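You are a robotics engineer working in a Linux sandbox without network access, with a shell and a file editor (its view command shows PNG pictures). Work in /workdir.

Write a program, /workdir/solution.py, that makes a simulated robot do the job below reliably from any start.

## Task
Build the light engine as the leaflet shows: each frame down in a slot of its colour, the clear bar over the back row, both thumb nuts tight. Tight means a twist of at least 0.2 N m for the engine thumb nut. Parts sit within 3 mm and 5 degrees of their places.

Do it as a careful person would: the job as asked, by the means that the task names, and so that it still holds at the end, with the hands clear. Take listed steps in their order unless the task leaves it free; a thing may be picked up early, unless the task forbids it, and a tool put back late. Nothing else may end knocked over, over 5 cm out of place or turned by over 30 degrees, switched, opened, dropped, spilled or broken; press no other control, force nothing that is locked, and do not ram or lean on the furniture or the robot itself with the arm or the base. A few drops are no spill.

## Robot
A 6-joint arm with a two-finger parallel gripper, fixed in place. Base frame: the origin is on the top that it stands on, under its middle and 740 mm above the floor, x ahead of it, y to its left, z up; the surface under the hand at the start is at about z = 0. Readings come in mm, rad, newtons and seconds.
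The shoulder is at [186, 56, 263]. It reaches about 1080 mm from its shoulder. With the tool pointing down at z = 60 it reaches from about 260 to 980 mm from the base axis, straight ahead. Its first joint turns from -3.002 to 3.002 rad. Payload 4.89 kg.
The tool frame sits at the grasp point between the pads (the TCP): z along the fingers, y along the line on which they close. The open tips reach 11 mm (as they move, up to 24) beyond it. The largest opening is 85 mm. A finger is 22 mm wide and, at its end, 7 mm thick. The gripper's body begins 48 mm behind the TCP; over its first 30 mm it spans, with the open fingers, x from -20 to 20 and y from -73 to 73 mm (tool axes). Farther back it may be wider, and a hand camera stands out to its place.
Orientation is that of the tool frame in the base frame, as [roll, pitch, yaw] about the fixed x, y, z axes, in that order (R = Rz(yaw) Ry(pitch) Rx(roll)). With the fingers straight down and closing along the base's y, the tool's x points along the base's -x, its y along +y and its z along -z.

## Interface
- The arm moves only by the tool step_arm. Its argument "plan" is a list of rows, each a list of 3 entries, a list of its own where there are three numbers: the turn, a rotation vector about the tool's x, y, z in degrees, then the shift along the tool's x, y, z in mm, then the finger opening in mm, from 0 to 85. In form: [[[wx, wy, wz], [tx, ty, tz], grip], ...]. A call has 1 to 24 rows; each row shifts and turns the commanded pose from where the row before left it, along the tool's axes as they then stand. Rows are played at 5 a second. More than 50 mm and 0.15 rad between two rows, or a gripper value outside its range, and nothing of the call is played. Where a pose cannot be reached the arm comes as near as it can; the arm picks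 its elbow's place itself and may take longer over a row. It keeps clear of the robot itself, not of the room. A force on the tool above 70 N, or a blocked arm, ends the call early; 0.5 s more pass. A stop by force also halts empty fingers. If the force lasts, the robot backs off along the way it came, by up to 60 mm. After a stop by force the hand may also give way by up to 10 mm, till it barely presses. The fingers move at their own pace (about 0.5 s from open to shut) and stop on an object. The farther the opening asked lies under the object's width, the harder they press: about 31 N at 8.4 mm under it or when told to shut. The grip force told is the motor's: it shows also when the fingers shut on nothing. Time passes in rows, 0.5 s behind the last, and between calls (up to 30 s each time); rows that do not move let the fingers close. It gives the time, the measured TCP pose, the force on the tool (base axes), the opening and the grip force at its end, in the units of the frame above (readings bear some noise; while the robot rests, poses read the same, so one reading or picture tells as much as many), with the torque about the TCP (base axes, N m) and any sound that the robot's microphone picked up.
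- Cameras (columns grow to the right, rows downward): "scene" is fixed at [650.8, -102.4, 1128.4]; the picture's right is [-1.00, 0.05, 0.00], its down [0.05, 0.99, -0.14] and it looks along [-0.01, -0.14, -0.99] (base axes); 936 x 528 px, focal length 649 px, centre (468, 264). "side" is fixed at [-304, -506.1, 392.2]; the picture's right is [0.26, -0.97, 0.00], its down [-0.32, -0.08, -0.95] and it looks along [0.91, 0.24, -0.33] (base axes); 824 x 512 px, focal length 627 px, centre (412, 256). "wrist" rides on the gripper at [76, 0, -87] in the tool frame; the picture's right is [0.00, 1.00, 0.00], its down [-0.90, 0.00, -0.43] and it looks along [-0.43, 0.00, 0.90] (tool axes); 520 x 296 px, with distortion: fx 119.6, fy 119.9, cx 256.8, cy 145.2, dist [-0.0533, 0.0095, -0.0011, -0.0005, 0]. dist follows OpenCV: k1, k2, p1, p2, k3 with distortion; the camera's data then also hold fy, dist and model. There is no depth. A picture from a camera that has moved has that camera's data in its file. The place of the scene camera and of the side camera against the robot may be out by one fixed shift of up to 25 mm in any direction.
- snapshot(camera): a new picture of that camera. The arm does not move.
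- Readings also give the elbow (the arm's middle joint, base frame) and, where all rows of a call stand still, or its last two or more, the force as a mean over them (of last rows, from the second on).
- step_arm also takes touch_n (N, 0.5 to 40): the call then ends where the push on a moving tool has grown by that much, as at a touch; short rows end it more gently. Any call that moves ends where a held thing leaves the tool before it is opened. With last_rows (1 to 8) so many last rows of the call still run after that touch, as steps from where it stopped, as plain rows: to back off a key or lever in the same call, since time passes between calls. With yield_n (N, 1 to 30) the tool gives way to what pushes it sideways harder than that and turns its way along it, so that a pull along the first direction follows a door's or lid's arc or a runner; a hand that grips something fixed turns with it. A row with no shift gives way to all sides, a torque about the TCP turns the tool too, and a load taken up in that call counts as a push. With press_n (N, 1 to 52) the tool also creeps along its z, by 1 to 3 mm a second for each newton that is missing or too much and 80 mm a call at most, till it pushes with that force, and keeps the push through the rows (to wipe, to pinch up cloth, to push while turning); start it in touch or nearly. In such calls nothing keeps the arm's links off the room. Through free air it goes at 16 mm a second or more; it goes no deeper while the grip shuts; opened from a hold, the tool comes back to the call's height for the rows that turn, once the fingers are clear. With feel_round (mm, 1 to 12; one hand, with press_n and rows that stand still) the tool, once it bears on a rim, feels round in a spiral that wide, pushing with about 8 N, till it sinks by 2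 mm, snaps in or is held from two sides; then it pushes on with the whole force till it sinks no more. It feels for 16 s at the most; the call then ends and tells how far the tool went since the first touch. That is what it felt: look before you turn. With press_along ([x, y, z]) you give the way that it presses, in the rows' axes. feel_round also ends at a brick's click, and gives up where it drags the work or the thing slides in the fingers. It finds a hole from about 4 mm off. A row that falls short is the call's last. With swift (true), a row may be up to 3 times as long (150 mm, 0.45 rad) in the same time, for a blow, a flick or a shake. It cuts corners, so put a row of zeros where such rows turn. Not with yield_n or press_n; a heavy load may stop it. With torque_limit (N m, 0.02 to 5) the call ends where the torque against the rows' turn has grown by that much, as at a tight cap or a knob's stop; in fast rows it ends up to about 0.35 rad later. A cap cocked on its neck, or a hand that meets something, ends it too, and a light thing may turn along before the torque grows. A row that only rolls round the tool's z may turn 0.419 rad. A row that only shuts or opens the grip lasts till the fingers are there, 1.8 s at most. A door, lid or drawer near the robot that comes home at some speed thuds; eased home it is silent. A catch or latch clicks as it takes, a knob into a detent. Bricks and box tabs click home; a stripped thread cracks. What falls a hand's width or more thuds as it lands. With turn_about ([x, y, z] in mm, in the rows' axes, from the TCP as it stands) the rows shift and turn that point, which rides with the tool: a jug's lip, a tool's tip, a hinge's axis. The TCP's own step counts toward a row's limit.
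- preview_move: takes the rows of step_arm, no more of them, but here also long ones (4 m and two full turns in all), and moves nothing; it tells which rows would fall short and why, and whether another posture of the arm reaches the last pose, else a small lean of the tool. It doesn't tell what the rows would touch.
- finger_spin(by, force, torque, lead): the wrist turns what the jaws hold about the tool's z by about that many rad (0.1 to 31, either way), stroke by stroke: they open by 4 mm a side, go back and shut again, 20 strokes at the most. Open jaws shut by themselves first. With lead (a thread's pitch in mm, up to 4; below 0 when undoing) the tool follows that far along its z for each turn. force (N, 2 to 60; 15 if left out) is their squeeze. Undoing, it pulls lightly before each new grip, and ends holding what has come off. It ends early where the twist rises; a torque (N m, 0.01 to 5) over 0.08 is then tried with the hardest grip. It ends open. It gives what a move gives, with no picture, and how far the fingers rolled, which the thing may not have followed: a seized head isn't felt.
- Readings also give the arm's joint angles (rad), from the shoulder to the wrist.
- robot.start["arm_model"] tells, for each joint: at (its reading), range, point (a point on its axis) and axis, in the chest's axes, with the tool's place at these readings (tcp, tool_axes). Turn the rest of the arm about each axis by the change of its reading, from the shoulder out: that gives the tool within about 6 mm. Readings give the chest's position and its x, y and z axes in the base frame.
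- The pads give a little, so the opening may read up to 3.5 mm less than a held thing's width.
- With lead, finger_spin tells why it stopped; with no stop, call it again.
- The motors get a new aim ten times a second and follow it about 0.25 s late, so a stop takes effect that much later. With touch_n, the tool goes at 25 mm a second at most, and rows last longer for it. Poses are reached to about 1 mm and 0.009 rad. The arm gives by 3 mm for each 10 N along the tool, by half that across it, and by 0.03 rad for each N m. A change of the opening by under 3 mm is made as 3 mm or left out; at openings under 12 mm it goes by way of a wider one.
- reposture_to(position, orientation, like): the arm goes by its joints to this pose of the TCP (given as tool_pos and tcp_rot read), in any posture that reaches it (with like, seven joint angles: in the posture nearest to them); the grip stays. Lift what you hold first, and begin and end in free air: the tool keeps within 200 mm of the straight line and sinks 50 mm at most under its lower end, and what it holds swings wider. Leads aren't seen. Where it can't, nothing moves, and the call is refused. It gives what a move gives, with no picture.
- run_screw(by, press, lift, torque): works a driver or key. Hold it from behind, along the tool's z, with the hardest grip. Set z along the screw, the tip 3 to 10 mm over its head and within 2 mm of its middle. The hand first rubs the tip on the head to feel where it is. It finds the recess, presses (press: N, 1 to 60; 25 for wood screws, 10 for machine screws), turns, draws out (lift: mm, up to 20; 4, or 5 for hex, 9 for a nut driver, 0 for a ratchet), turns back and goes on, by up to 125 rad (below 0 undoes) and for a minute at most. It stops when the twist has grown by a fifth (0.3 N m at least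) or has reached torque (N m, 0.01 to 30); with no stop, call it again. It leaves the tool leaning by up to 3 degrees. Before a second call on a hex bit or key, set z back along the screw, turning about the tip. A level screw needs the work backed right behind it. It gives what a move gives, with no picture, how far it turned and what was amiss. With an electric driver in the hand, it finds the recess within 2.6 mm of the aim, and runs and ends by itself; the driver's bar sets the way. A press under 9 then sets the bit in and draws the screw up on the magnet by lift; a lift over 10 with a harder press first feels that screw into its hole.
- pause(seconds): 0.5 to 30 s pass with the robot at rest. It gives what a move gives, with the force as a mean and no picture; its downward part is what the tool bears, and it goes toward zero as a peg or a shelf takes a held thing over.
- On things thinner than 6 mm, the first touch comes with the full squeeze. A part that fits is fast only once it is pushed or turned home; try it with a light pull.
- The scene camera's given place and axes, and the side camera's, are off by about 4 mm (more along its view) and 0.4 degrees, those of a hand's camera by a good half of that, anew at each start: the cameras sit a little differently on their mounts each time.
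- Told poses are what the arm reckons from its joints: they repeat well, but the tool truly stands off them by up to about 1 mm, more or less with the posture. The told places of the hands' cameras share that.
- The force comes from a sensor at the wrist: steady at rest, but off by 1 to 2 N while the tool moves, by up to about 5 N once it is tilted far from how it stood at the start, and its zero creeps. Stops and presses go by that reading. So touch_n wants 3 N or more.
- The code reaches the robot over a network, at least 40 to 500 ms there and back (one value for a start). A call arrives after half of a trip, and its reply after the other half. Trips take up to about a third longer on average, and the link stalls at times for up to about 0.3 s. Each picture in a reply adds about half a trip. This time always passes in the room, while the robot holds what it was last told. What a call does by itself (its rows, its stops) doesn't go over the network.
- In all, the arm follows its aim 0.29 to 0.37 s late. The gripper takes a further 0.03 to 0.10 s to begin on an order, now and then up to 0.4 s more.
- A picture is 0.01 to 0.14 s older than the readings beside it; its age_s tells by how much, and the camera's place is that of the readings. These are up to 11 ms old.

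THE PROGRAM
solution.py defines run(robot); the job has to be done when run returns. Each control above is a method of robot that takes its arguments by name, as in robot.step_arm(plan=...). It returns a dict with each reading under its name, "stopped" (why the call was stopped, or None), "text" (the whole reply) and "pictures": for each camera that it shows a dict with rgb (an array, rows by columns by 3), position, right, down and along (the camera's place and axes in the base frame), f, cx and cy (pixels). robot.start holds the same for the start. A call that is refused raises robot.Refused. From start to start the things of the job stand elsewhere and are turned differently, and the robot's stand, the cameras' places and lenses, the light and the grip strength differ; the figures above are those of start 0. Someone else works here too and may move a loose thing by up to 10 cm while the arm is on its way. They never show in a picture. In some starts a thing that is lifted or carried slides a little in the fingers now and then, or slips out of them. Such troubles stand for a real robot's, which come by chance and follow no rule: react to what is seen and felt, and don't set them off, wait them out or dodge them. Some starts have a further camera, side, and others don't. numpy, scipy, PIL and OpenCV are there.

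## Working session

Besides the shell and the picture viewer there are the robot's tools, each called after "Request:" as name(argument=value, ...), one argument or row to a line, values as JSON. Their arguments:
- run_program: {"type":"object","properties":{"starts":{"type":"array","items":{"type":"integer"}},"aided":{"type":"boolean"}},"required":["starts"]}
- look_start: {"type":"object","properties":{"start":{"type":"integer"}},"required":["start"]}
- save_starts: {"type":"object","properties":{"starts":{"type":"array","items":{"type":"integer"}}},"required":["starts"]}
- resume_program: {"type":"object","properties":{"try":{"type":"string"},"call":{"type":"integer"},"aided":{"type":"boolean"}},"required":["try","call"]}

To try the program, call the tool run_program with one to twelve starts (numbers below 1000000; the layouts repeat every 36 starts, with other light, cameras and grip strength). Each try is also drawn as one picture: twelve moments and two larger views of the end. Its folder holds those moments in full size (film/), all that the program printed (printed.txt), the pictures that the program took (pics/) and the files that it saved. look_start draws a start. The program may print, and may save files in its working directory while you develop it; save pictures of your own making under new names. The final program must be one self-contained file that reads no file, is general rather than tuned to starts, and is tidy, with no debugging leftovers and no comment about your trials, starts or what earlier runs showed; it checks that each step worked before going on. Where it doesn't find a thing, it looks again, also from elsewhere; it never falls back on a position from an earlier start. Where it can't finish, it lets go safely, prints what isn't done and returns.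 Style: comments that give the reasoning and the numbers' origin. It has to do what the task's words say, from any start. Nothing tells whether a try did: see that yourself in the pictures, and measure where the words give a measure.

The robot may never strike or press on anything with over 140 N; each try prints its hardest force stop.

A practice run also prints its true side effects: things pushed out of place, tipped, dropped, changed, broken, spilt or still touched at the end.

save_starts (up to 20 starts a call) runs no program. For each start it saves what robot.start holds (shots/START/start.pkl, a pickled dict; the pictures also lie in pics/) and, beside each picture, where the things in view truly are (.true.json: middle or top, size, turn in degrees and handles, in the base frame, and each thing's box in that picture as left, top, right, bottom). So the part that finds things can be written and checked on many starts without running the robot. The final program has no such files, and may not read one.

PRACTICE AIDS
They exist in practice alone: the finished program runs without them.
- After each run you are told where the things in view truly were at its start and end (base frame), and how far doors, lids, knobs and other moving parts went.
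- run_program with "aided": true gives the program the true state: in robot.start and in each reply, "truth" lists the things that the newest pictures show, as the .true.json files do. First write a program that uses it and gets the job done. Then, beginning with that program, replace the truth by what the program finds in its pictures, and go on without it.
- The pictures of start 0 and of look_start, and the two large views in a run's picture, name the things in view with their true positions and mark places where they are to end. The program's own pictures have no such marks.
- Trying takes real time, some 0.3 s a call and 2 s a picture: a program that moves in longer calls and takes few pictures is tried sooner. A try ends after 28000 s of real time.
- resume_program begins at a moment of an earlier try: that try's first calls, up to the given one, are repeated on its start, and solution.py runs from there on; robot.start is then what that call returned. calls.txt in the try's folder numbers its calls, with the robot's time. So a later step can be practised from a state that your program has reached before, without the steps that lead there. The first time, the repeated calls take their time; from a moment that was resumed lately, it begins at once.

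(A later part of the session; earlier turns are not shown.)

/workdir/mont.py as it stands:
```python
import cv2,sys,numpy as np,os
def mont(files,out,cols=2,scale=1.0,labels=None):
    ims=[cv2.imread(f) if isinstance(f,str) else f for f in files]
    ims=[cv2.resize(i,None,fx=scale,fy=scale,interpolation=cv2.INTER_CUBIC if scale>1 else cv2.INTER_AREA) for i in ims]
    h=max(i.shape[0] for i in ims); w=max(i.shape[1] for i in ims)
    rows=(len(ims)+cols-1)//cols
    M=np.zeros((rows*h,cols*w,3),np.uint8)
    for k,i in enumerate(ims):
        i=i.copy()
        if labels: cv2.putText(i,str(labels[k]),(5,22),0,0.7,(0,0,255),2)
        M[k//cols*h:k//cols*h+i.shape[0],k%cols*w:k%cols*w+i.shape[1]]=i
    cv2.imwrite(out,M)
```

View /workdir/v/m0.png

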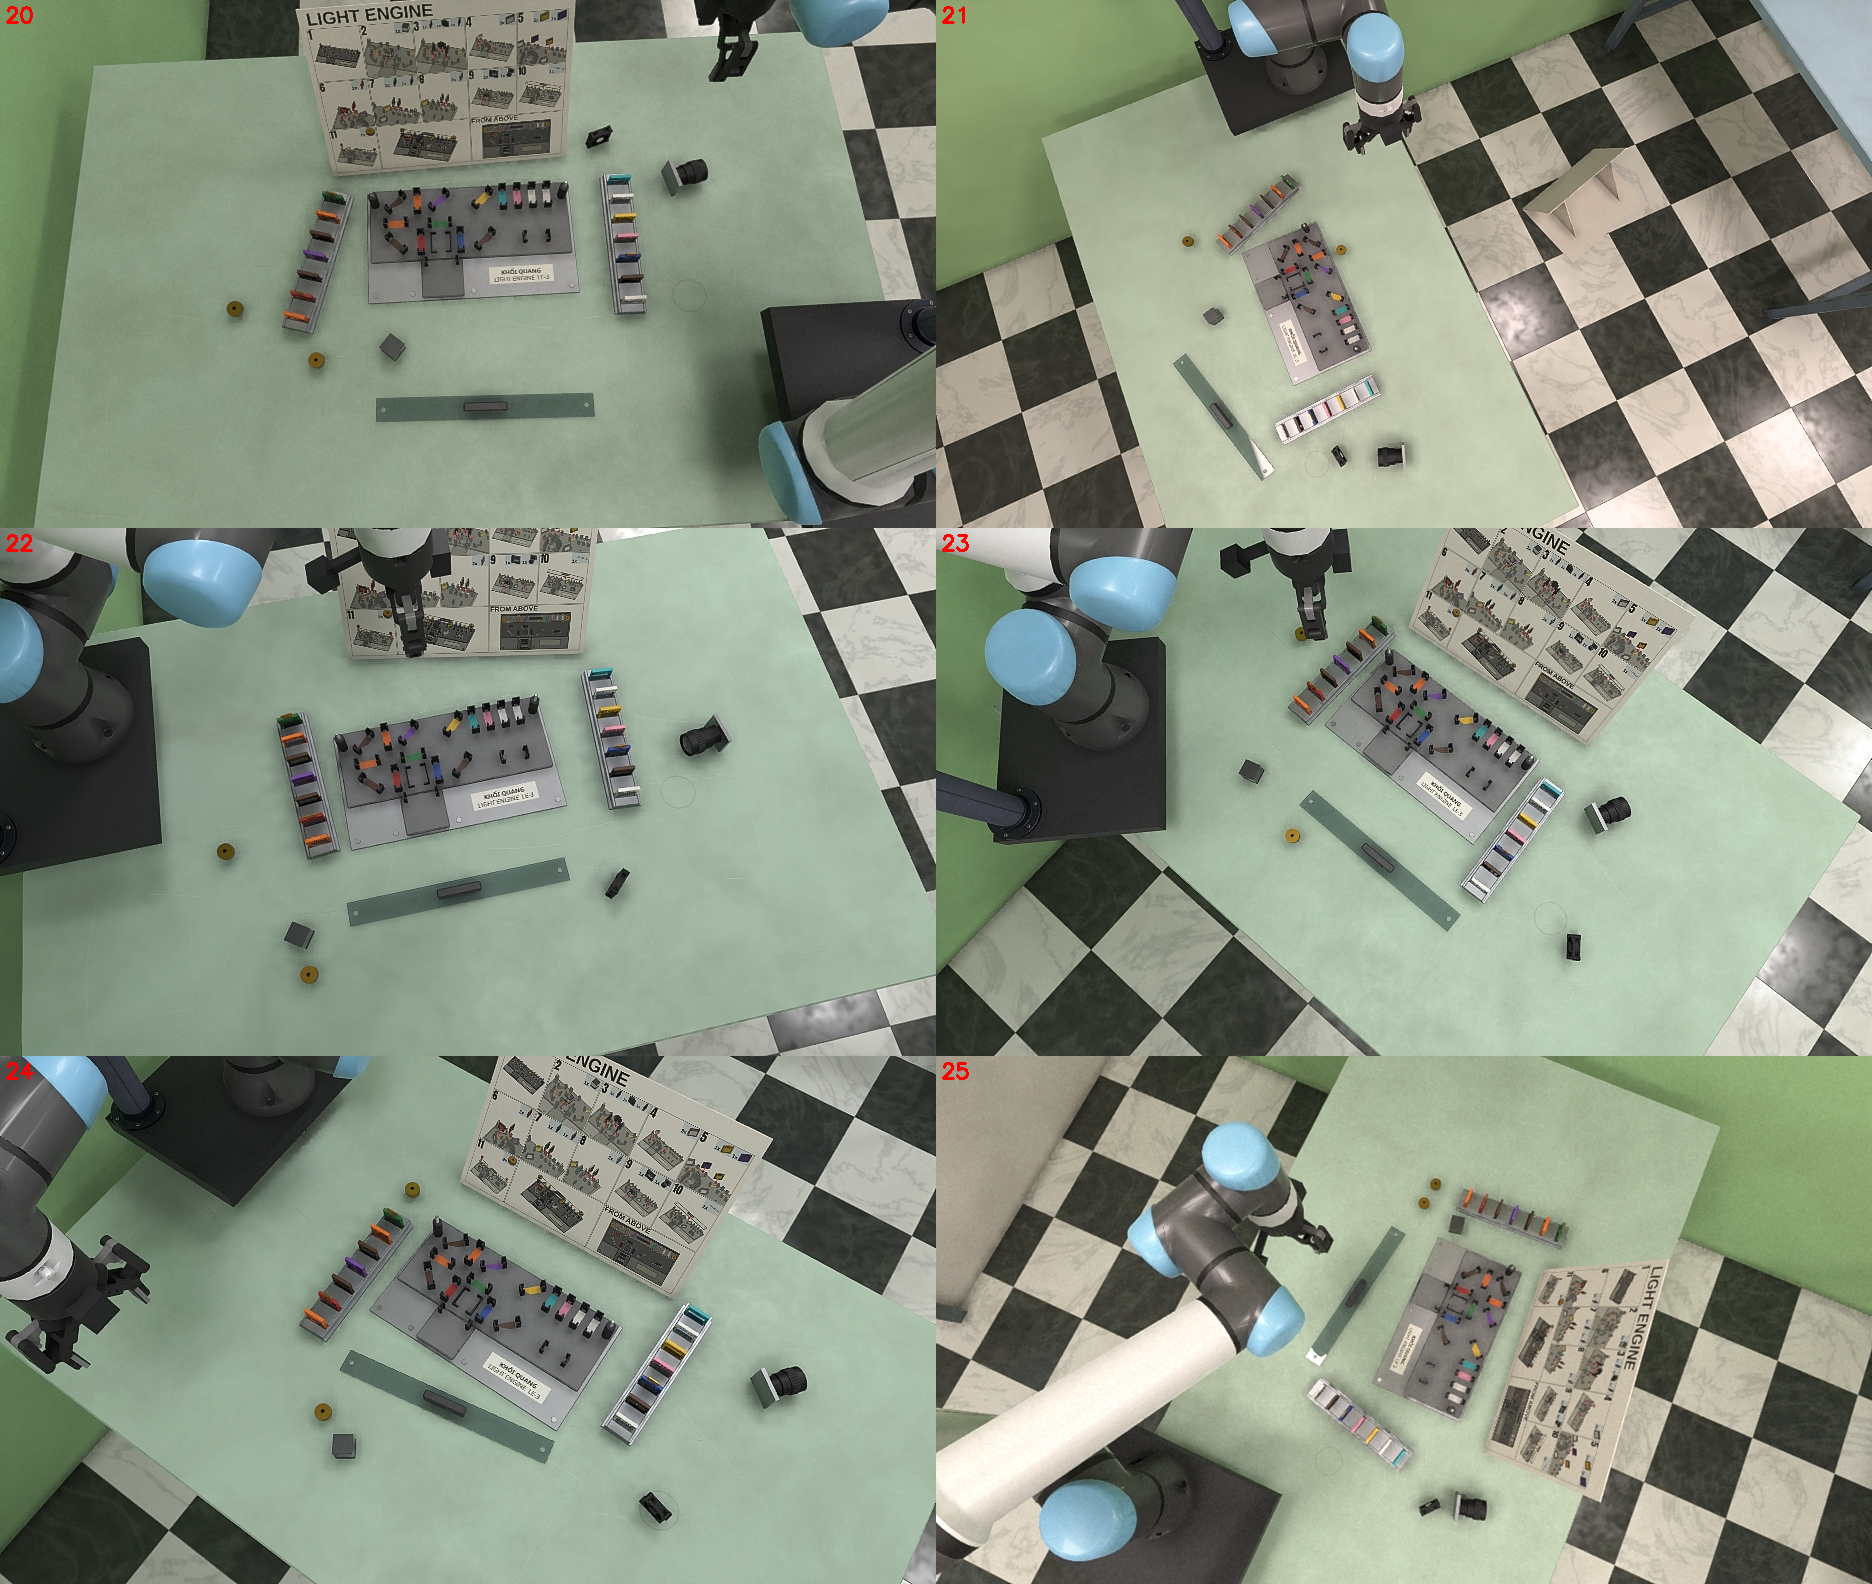

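View /workdir/v/m1.png

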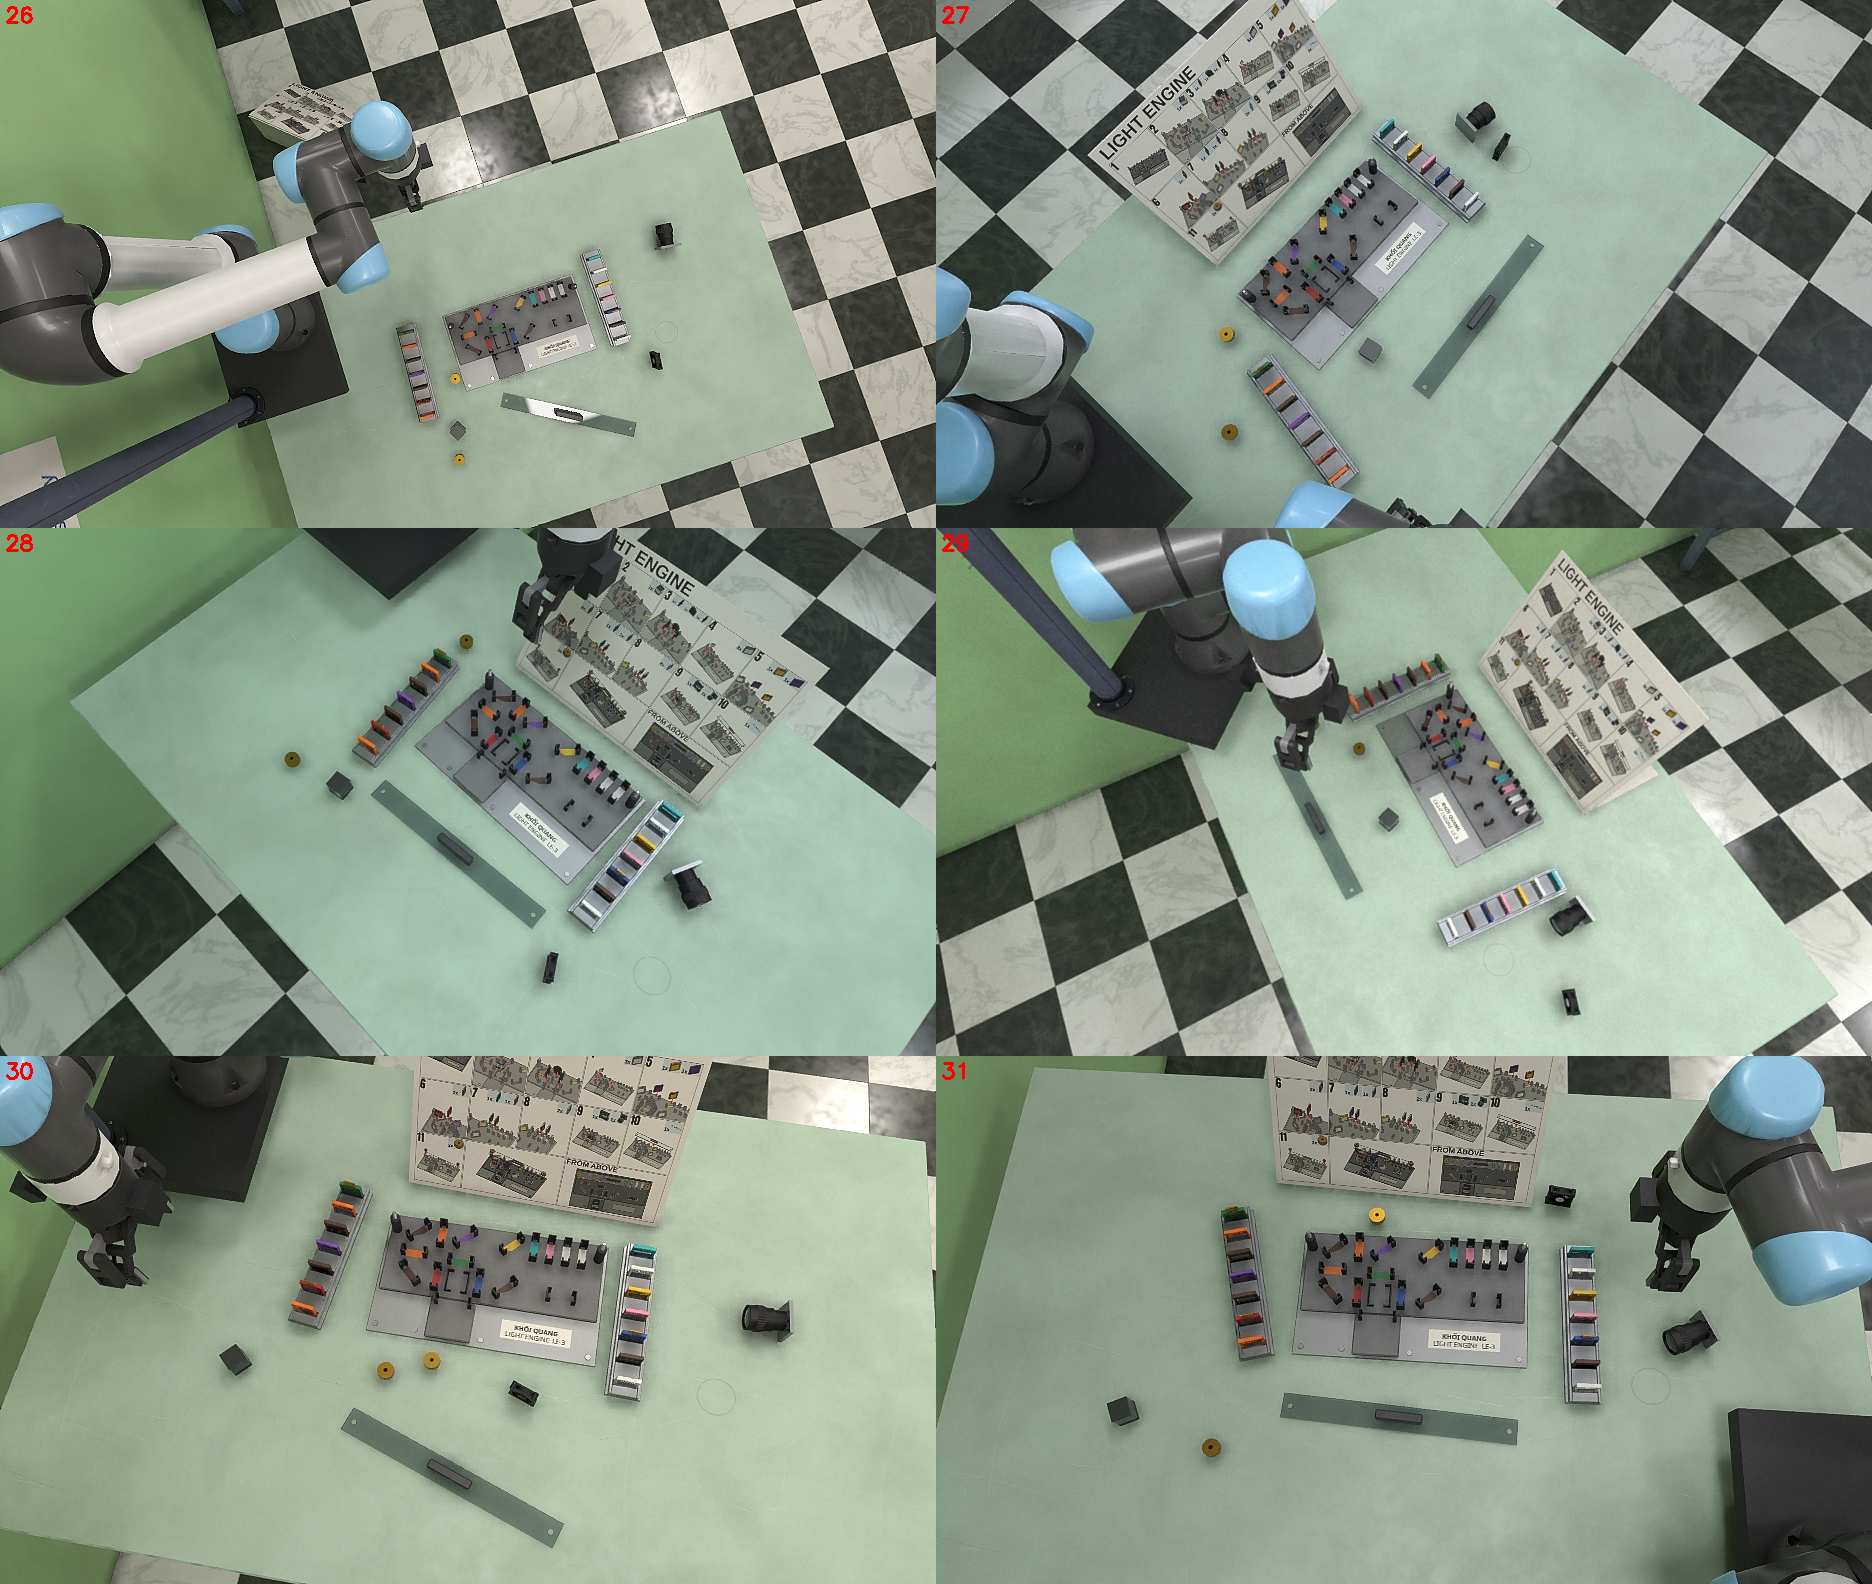

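View /workdir/v/m2.png

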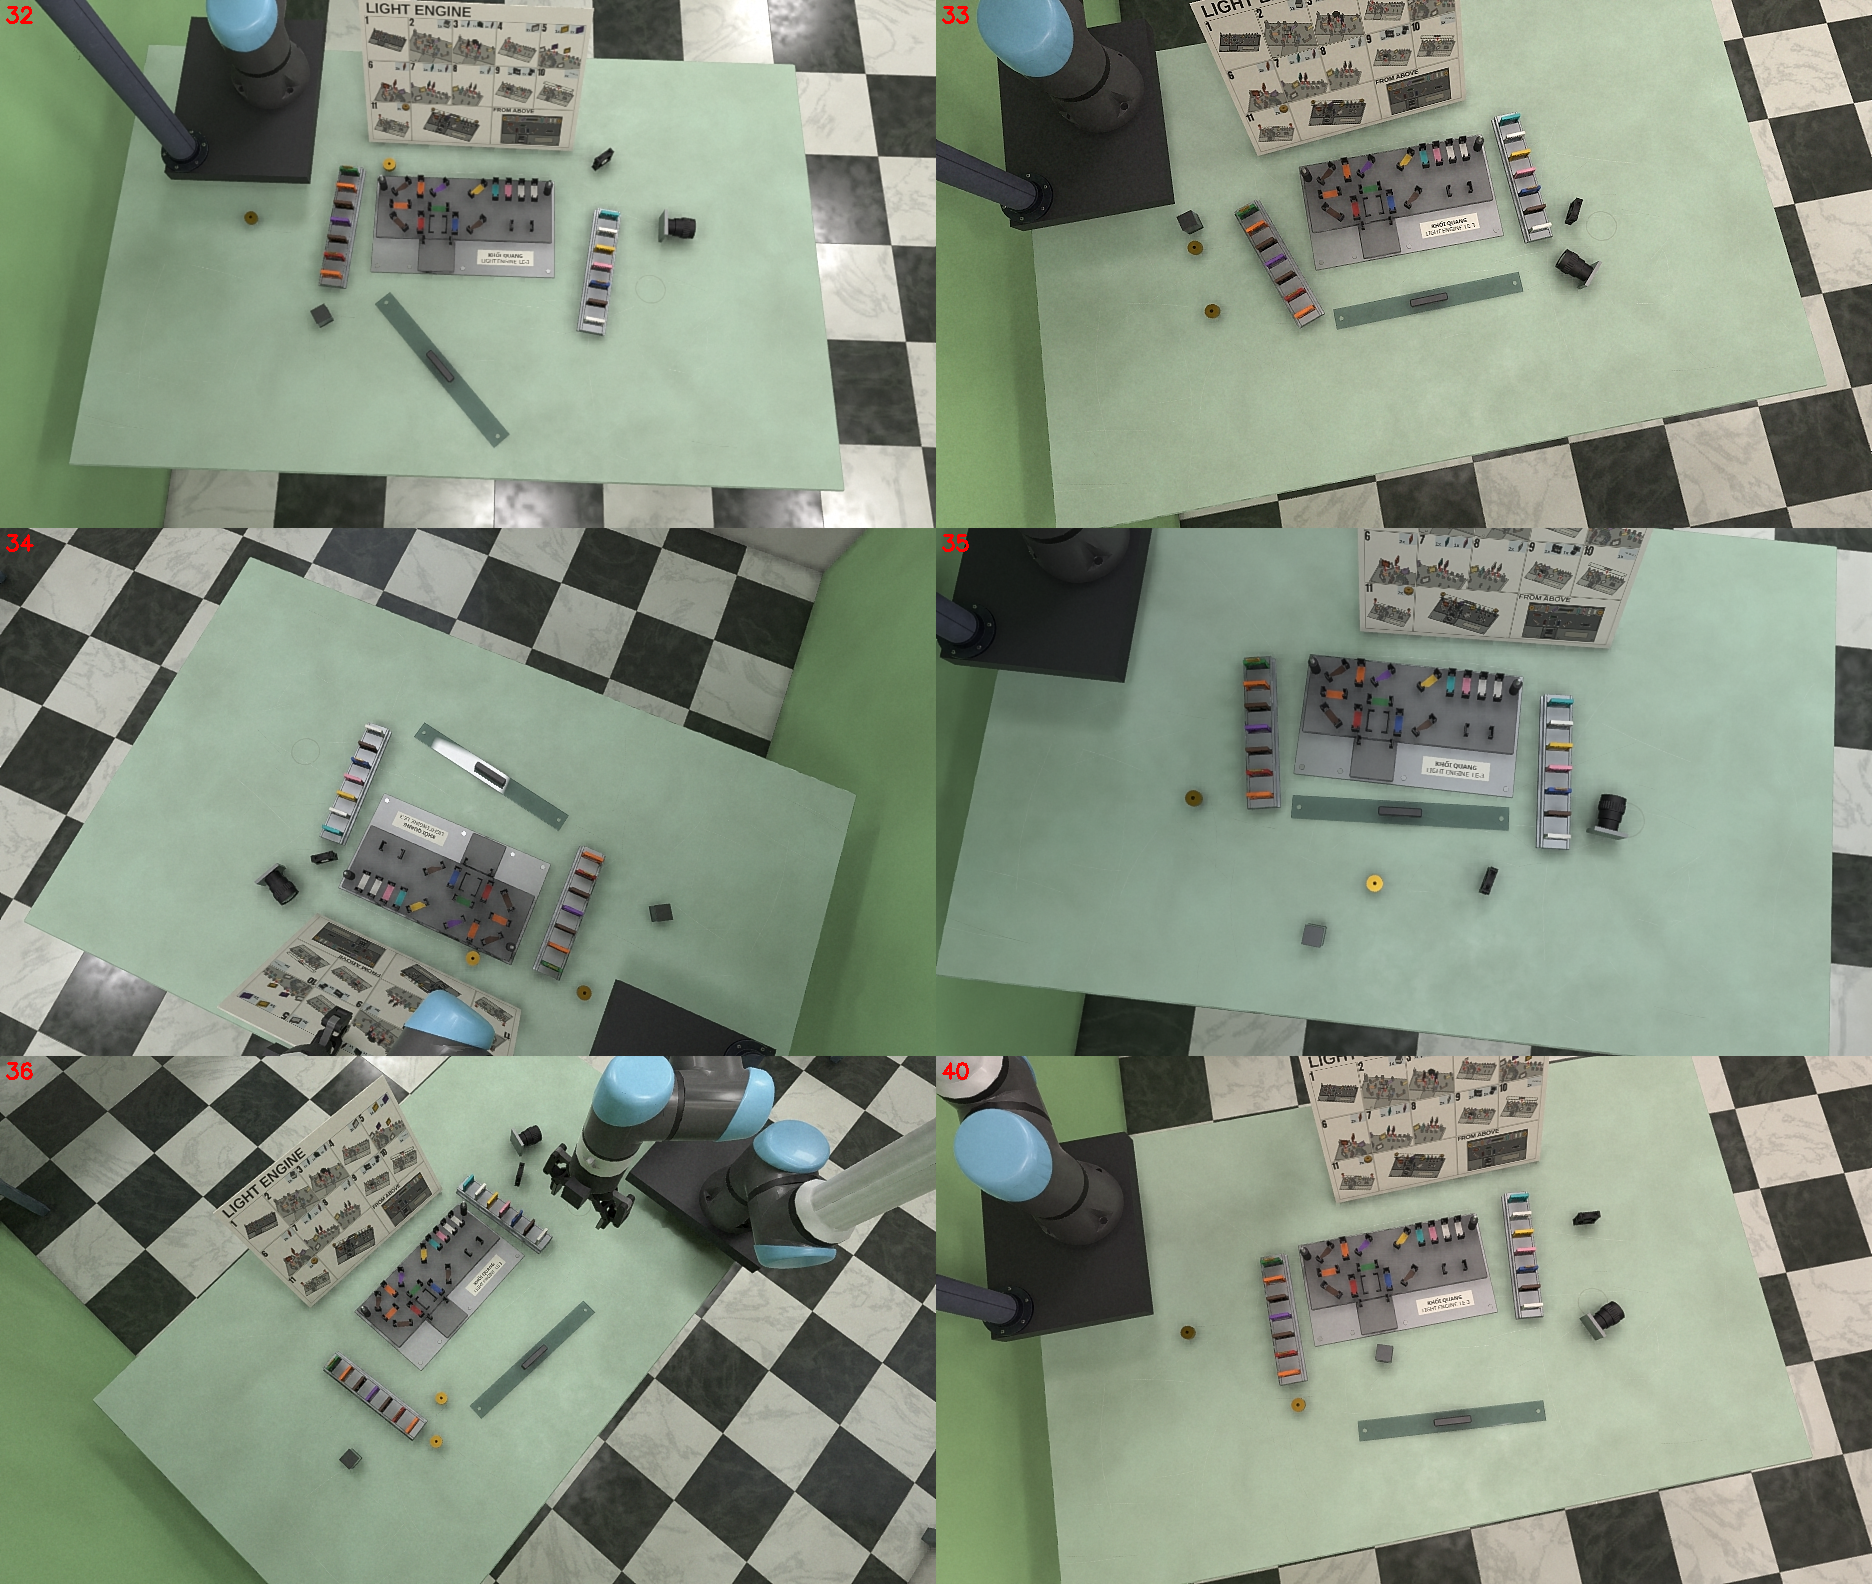

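```bash
cd /workdir; cat > tt.py <<'E'
import json,glob,pickle,numpy as np
def truth(s):
    out=[]
    for f in sorted(glob.glob(f'shots/{s}/pics/*.true.json')):
        for t in json.load(open(f))['things']:
            if not any(o['name']==t['name'] and o['centre']==t['centre'] for o in out): out.append(t)
    return out
def starts(): return sorted(int(p.split('/')[1]) for p in glob.glob('shots/*'))
def start(s): return pickle.load(open(f'shots/{s}/start.pkl','rb'))
E
python3 -c "
from tt import *
names=set()
for s in starts():
    T=truth(s); d={t['name']:t for t in T}
    names|=set(d)
    st=start(s)
    print(s,len(T),list(st['pictures'])[2:],[(n[:5],[int(v) for v in d[n]['centre']],int(d[n]['yaw'])) for n in ['green picture panel','condenser lens','combining prism','flanged zoom lens'] if n in d],st['chest position'])
print(names)
"
```

```text
0 16 ['side'] [('green', [893, -428, 31], -176), ('conde', [378, -492, 26], -178), ('combi', [1013, -264, 17], 180), ('flang', [190, -468, 24], -112)] [0.2, 0.0, 263.1]
1 16 ['side'] [('green', [340, -177, 31], -2), ('conde', [915, -116, 26], -17), ('combi', [132, -241, 17], 76), ('flang', [1029, -71, 24], -134)] [-0.8, -0.1, 263.3]
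2 16 ['side'] [('green', [906, -448, 31], -167), ('conde', [369, -466, 26], -178), ('combi', [847, -119, 17], 79), ('flang', [285, -202, 24], 166)] [0.0, -0.0, 263.0]
3 16 ['side'] [('green', [295, -161, 31], -5), ('conde', [778, -172, 26], 0), ('combi', [184, -283, 17], -178), ('flang', [905, -251, 24], 36)] [-0.7, 0.1, 263.0]
5 16 ['side'] [('green', [365, -69, 31], -27), ('conde', [872, -38, 26], -6), ('combi', [570, -456, 17], -164), ('flang', [976, -200, 24], -56)] [0.0, -0.2, 262.9]
6 16 ['side'] [('green', [294, -241, 31], -1), ('conde', [850, -232, 26], -11), ('combi', [204, -456, 17], -178), ('flang', [954, -408, 24], 169)] [0.0, 0.2, 263.0]
7 16 ['side'] [('green', [892, -424, 31], -170), ('conde', [343, -424, 26], -165), ('combi', [864, -137, 17], -145), ('flang', [159, -400, 24], -107)] [0.1, 0.1, 262.8]
8 16 ['side'] [('green', [928, 235, 31], -138), ('conde', [584, -65, 26], -133), ('combi', [794, 551, 17], 36), ('flang', [537, -161, 24], -70)] [0.1, 0.0, 263.0]
9 16 ['side'] [('green', [255, -140, 31], 4), ('conde', [797, -147, 26], 6), ('combi', [431, -574, 17], 77), ('flang', [909, -113, 24], -140)] [-0.7, -0.1, 263.0]
10 16 ['side'] [('green', [310, -237, 31], 5), ('conde', [789, -226, 26], 22), ('combi', [163, -360, 17], 125), ('flang', [1023, -217, 24], 86)] [0.1, -0.0, 263.0]
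11 16 ['side'] [('green', [859, -447, 31], 171), ('conde', [368, -466, 26], -178), ('combi', [1000, -209, 17], -148), ('flang', [318, -155, 24], 13)] [0.1, -0.1, 262.9]
12 16 ['side'] [('green', [175, -206, 31], 20), ('conde', [744, -186, 26], 1), ('combi', [146, -485, 17], 37), ('flang', [902, -254, 24], 91)] [0.2, -0.1, 263.0]
13 16 ['side'] [('green', [883, -446, 31], -174), ('conde', [352, -354, 26], 174), ('combi', [910, -32, 17], -154), ('flang', [207, -122, 24], -136)] [0.1, 0.1, 262.8]
14 16 ['side'] [('green', [241, -162, 31], -11), ('conde', [789, -153, 26], -14), ('combi', [235, -97, 17], -9), ('flang', [575, -92, 24], 80)] [-0.1, 0.0, 262.9]
15 16 ['side'] [('green', [299, -158, 31], 17), ('conde', [891, -138, 26], -4), ('combi', [404, -78, 17], -171), ('flang', [982, -159, 24], 63)] [-0.7, -0.3, 262.9]
16 16 ['side'] [('green', [268, -160, 31], -1), ('conde', [745, -153, 26], -5), ('combi', [61, -253, 17], 8), ('flang', [839, -200, 24], -98)] [0.1, 0.1, 263.0]
17 16 ['side'] [('green', [294, -264, 31], 8), ('conde', [817, -210, 26], -3), ('combi', [175, -470, 17], -95), ('flang', [904, -95, 24], -20)] [-0.7, -0.0, 263.0]
18 16 ['side'] [('green', [266, -193, 31], -3), ('conde', [761, -161, 26], -2), ('combi', [191, -300, 17], 83), ('flang', [982, -274, 24], -173)] [-1.4, -0.0, 263.0]
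19 16 ['side'] [('green', [316, -195, 31], -10), ('conde', [837, -232, 26], -8), ('combi', [546, -411, 17], 127), ('flang', [651, -497, 24], 120)] [0.0, -0.1, 263.0]
20 16 ['side'] [('green', [834, -466, 31], 164), ('conde', [335, -472, 26], 179), ('combi', [739, -202, 17], 49), ('flang', [214, -479, 24], -77)] [0.1, 0.1, 263.1]
21 16 ['side'] [('green', [302, -141, 31], 23), ('conde', [858, -154, 26], 2), ('combi', [546, -433, 17], 14), ('flang', [1018, -167, 24], -20)] [-1.1, -0.1, 262.9]
22 16 ['side'] [('green', [357, -35, 31], 5), ('conde', [890, -60, 26], -5), ('combi', [324, -387, 17], -123), ('flang', [1026, -210, 24], -80)] [-1.3, 0.2, 263.0]
23 16 ['side'] [('green', [545, 154, 31], -47), ('conde', [825, -200, 26], -43), ('combi', [286, -110, 17], -120), ('flang', [926, -251, 24], 107)] [-1.9, 1.3, 263.2]
24 16 ['side'] [('green', [362, -70, 31], 2), ('conde', [866, 59, 26], -2), ('combi', [528, -421, 17], 35), ('flang', [1026, 33, 24], 140)] [-1.4, -0.0, 262.9]
25 16 ['side'] [('green', [890, -524, 31], -178), ('conde', [305, -397, 26], 166), ('combi', [817, -308, 17], 101), ('flang', [272, -570, 24], 16)] [-0.1, -0.1, 263.0]
26 16 ['side'] [('green', [321, -125, 31], -3), ('conde', [841, -90, 26], 0), ('combi', [370, -404, 17], -151), ('flang', [1036, -94, 24], 173)] [-1.0, -0.2, 262.9]
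27 16 ['side'] [('green', [358, -150, 31], -10), ('conde', [841, -13, 26], -3), ('combi', [504, -267, 17], 98), ('flang', [973, -128, 24], 80)] [-0.2, 0.0, 263.0]
28 16 ['side'] [('green', [290, -219, 31], 9), ('conde', [771, -167, 26], 3), ('combi', [339, -514, 17], -82), ('flang', [872, -241, 24], 65)] [-0.7, 0.1, 263.1]
29 16 ['side'] [('green', [515, 153, 31], -43), ('conde', [862, -256, 26], -48), ('combi', [522, -231, 17], -115), ('flang', [903, -315, 24], -41)] [-1.6, 1.4, 262.9]
30 16 ['side'] [('green', [301, -146, 31], -7), ('conde', [781, -177, 26], -1), ('combi', [189, -454, 17], 47), ('flang', [979, -257, 24], -87)] [0.0, 0.2, 262.9]
31 16 ['side'] [('green', [892, -497, 31], -165), ('conde', [343, -465, 26], -178), ('combi', [1016, -174, 17], -154), ('flang', [182, -341, 24], 116)] [-0.1, 0.1, 263.1]
32 16 ['side'] [('green', [217, -170, 31], -5), ('conde', [733, -246, 26], -9), ('combi', [187, -463, 17], -148), ('flang', [868, -264, 24], 86)] [0.0, -0.0, 262.9]
33 16 ['side'] [('green', [267, -242, 31], 20), ('conde', [781, -157, 26], 3), ('combi', [155, -239, 17], 106), ('flang', [842, -455, 24], -134)] [-0.8, 0.1, 263.1]
34 16 ['side'] [('green', [254, -192, 31], 0), ('conde', [731, -258, 26], 4), ('combi', [98, -364, 17], 30), ('flang', [776, -124, 24], -114)] [-1.2, 0.0, 263.1]
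35 16 ['side'] [('green', [341, -151, 31], 10), ('conde', [838, -162, 26], 3), ('combi', [490, -570, 17], 175), ('flang', [932, -335, 24], 172)] [0.2, 0.2, 262.9]
36 16 ['side'] [('green', [893, -428, 31], -176), ('conde', [377, -493, 26], -178), ('combi', [1013, -264, 17], 180), ('flang', [189, -468, 24], -112)] [-0.0, -0.1, 263.1]
37 16 ['side'] [('green', [341, -177, 31], -2), ('conde', [916, -117, 26], -17), ('combi', [133, -241, 17], 76), ('flang', [1030, -72, 24], -134)] [0.1, 0.1, 263.0]
38 16 ['side'] [('green', [906, -448, 31], -167), ('conde', [369, -466, 26], -178), ('combi', [847, -119, 17], 79), ('flang', [285, -202, 24], 166)] [-0.0, 0.1, 262.9]
40 16 ['side'] [('green', [368, -147, 31], 0), ('conde', [861, -110, 26], -6), ('combi', [549, -359, 17], -109), ('flang', [970, -372, 24], 113)] [-1.0, 0.1, 263.2]
{'polarising plate', 'lens array', 'combining prism', 'purple dichroic mirror', 'yellow dichroic mirror', 'fold mirror', 'flanged zoom lens', 'condenser lens', 'red picture panel', 'green picture panel', 'blue picture panel', 'relay lens'}
```

Request:
look_start(
  start=12,
)

```text
time: 0.0
tool_pos: [456.6, 29.3, 350.5]
tcp_rot: [-3.141, 0.0, -3.14]
ft_force: [0.0, 0.0, 0.0]
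torque: [0.0, 0.0, 0.0]
width: 85.3
finger_force: 0.0
joint angles: [-0.271, -0.26, 0.0, 2.04, 1.78, 1.571, -0.272]
elbow: [-43.1, 36.3, 674.0]
chest position: [0.2, -0.1, 263.0]
chest axes: [[1.0, 0.0, 0.0], [0.0, 1.0, 0.0], [0.0, 0.0, 1.0]]
pictures: runs/003_start12/pics/000_scene.png, runs/003_start12/pics/000_wrist.png, runs/003_start12/pics/000_side.png
```

View /workdir/runs/003_start12/pics/000_scene.png

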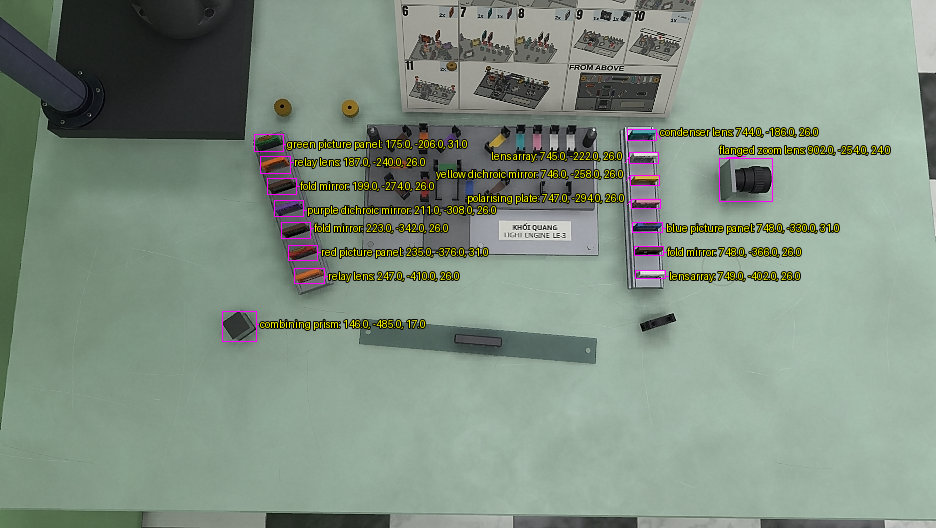

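```bash
cd /workdir; python3 -c "
from mont import *
s=[1,3,6,10,12,16]
mont([f'shots/{i}/pics/000_side.png' for i in s],f'v/m0.png',2,1.1,s)
"
```

```text
(no output)
```

View /workdir/v/m0.png

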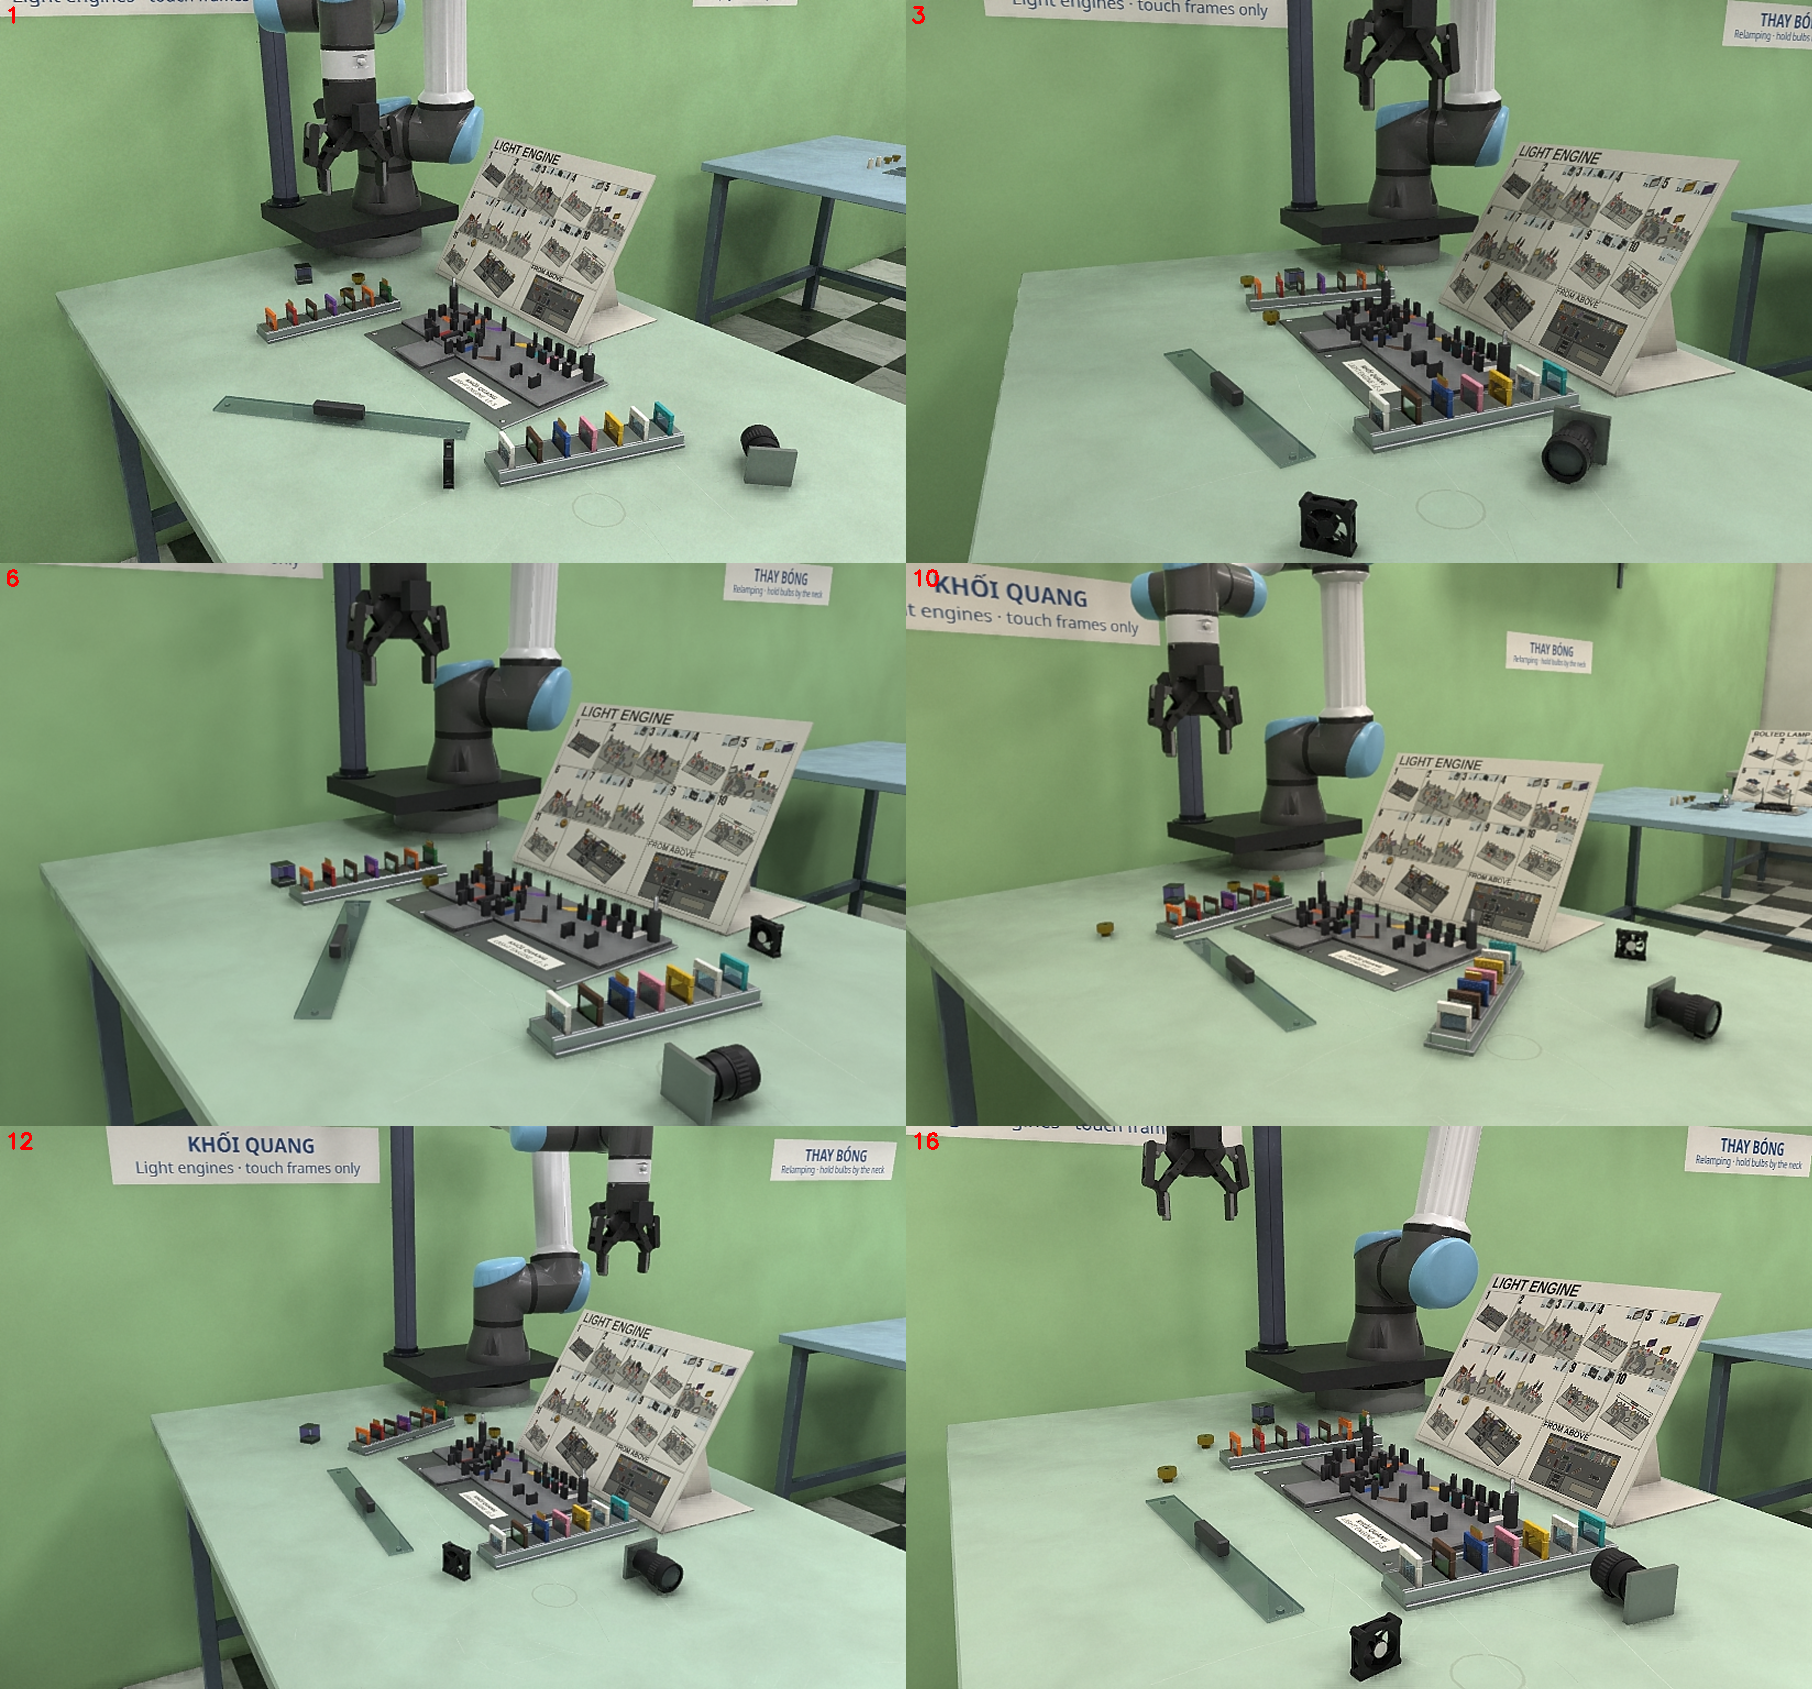

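```bash
cd /workdir; cat > base_x.py <<'E'
import numpy as np, cv2, pickle, time
from scipy.spatial.transform import Rotation as Rot
def Rof(r): return Rot.from_euler('xyz',r['tcp_rot']).as_matrix()
def down(yaw_deg,tilt=0):
    # tool x along yaw
    a=np.radians(yaw_deg)
    R=np.array([[np.cos(a),np.sin(a),0],[np.sin(a),-np.cos(a),0],[0,0,-1.]])
    return R@Rot.from_euler('y',tilt,degrees=True).as_matrix()
class A:
    def __init__(s,robot):
        s.r=robot; s.last=robot.start; s.g=85 if robot.start['width']>84 else robot.start['width']; s.shots=[]
    @property
    def p(s): return np.array(s.last['tool_pos'],float)
    @property
    def R(s): return Rof(s.last)
    def rows(s,p,R,step=45,rot=0.14,p0=None,R0=None):
        p0=s.p if p0 is None else p0; R0=s.R if R0 is None else R0
        w=Rot.from_matrix(R0.T@R).as_rotvec(); d=np.array(p,float)-p0
        n=max(1,int(np.ceil(max(np.linalg.norm(d)/step,np.linalg.norm(w)/rot))))
        out=[]
        for i in range(n):
            Ri=R0@Rot.from_rotvec(w*i/n).as_matrix()
            out.append([list(np.degrees(w/n)),list(Ri.T@d/n),s.g])
        return out
    def call(s,rows,**k):
        t=time.time()
        s.last=s.r.step_arm(plan=rows,**k)
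        L=s.last
        print('step',len(rows),k,'t',L['time'],'p',L['tool_pos'],'rot',L['tcp_rot'],'F',L['ft_force'],'T',L['torque'],'w',L['width'],L['finger_force'],'stop',L['stopped'],list(L.get('pictures',{})),round(time.time()-t,1))
        return s.last
    def go(s,p,R=None,step=45,rot=0.14,**k):
        R=s.R if R is None else R
        rows=s.rows(p,R,step,rot)
        while rows:
            s.call(rows[:24],**k); rows=rows[24:]
            if s.last['stopped']: break
        return s.last
    def grip(s,g):
        s.g=g; return s.call([[[0,0,0],[0,0,0],g]])
    def snap(s,cam='wrist',tag=''):
        t=time.time()
        r=s.r.snapshot(camera=cam)
        P=dict(r['pictures'][cam]); P['tag']=tag; P['cam']=cam; P['tool_pos']=s.last['tool_pos']; P['tcp_rot']=s.last['tcp_rot'];P['width']=s.last['width']
        s.shots.append(P)
        print('snap',cam,tag,round(time.time()-t,1),[k for k in r if k!='pictures'] if len(s.shots)==1 else '')
        return P
    def save(s): pickle.dump(s.shots,open('shots.pkl','wb'))
E
cat base_x.py > solution.py; cat >> solution.py <<'E'
def run(robot):
    a=A(robot)
    print(robot.start.keys())
    if 'truth' in robot.start: print(robot.start['truth'])
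    a.go([456,-330,350]); print(a.last['text'])
    a.snap('scene')
    a.go([500,-330,250],down(180)); a.snap()
    a.go([500,-330,250],down(225)); 
    a.go([500,-330,250],down(270)); a.snap()
    # camera on -y side looking +y
    for x in (470,560,650):
        a.go([x,-200,230],down(270,-20)); a.snap(tag='leaf')
    a.go([560,-300,230],down(270,0))
    for x in (400,500,600):
        a.go([x,-250,100],down(270)); a.snap(tag='eng')
    a.go([500,-330,250],down(270))
    a.save()
E
```

```text
(no output)
```

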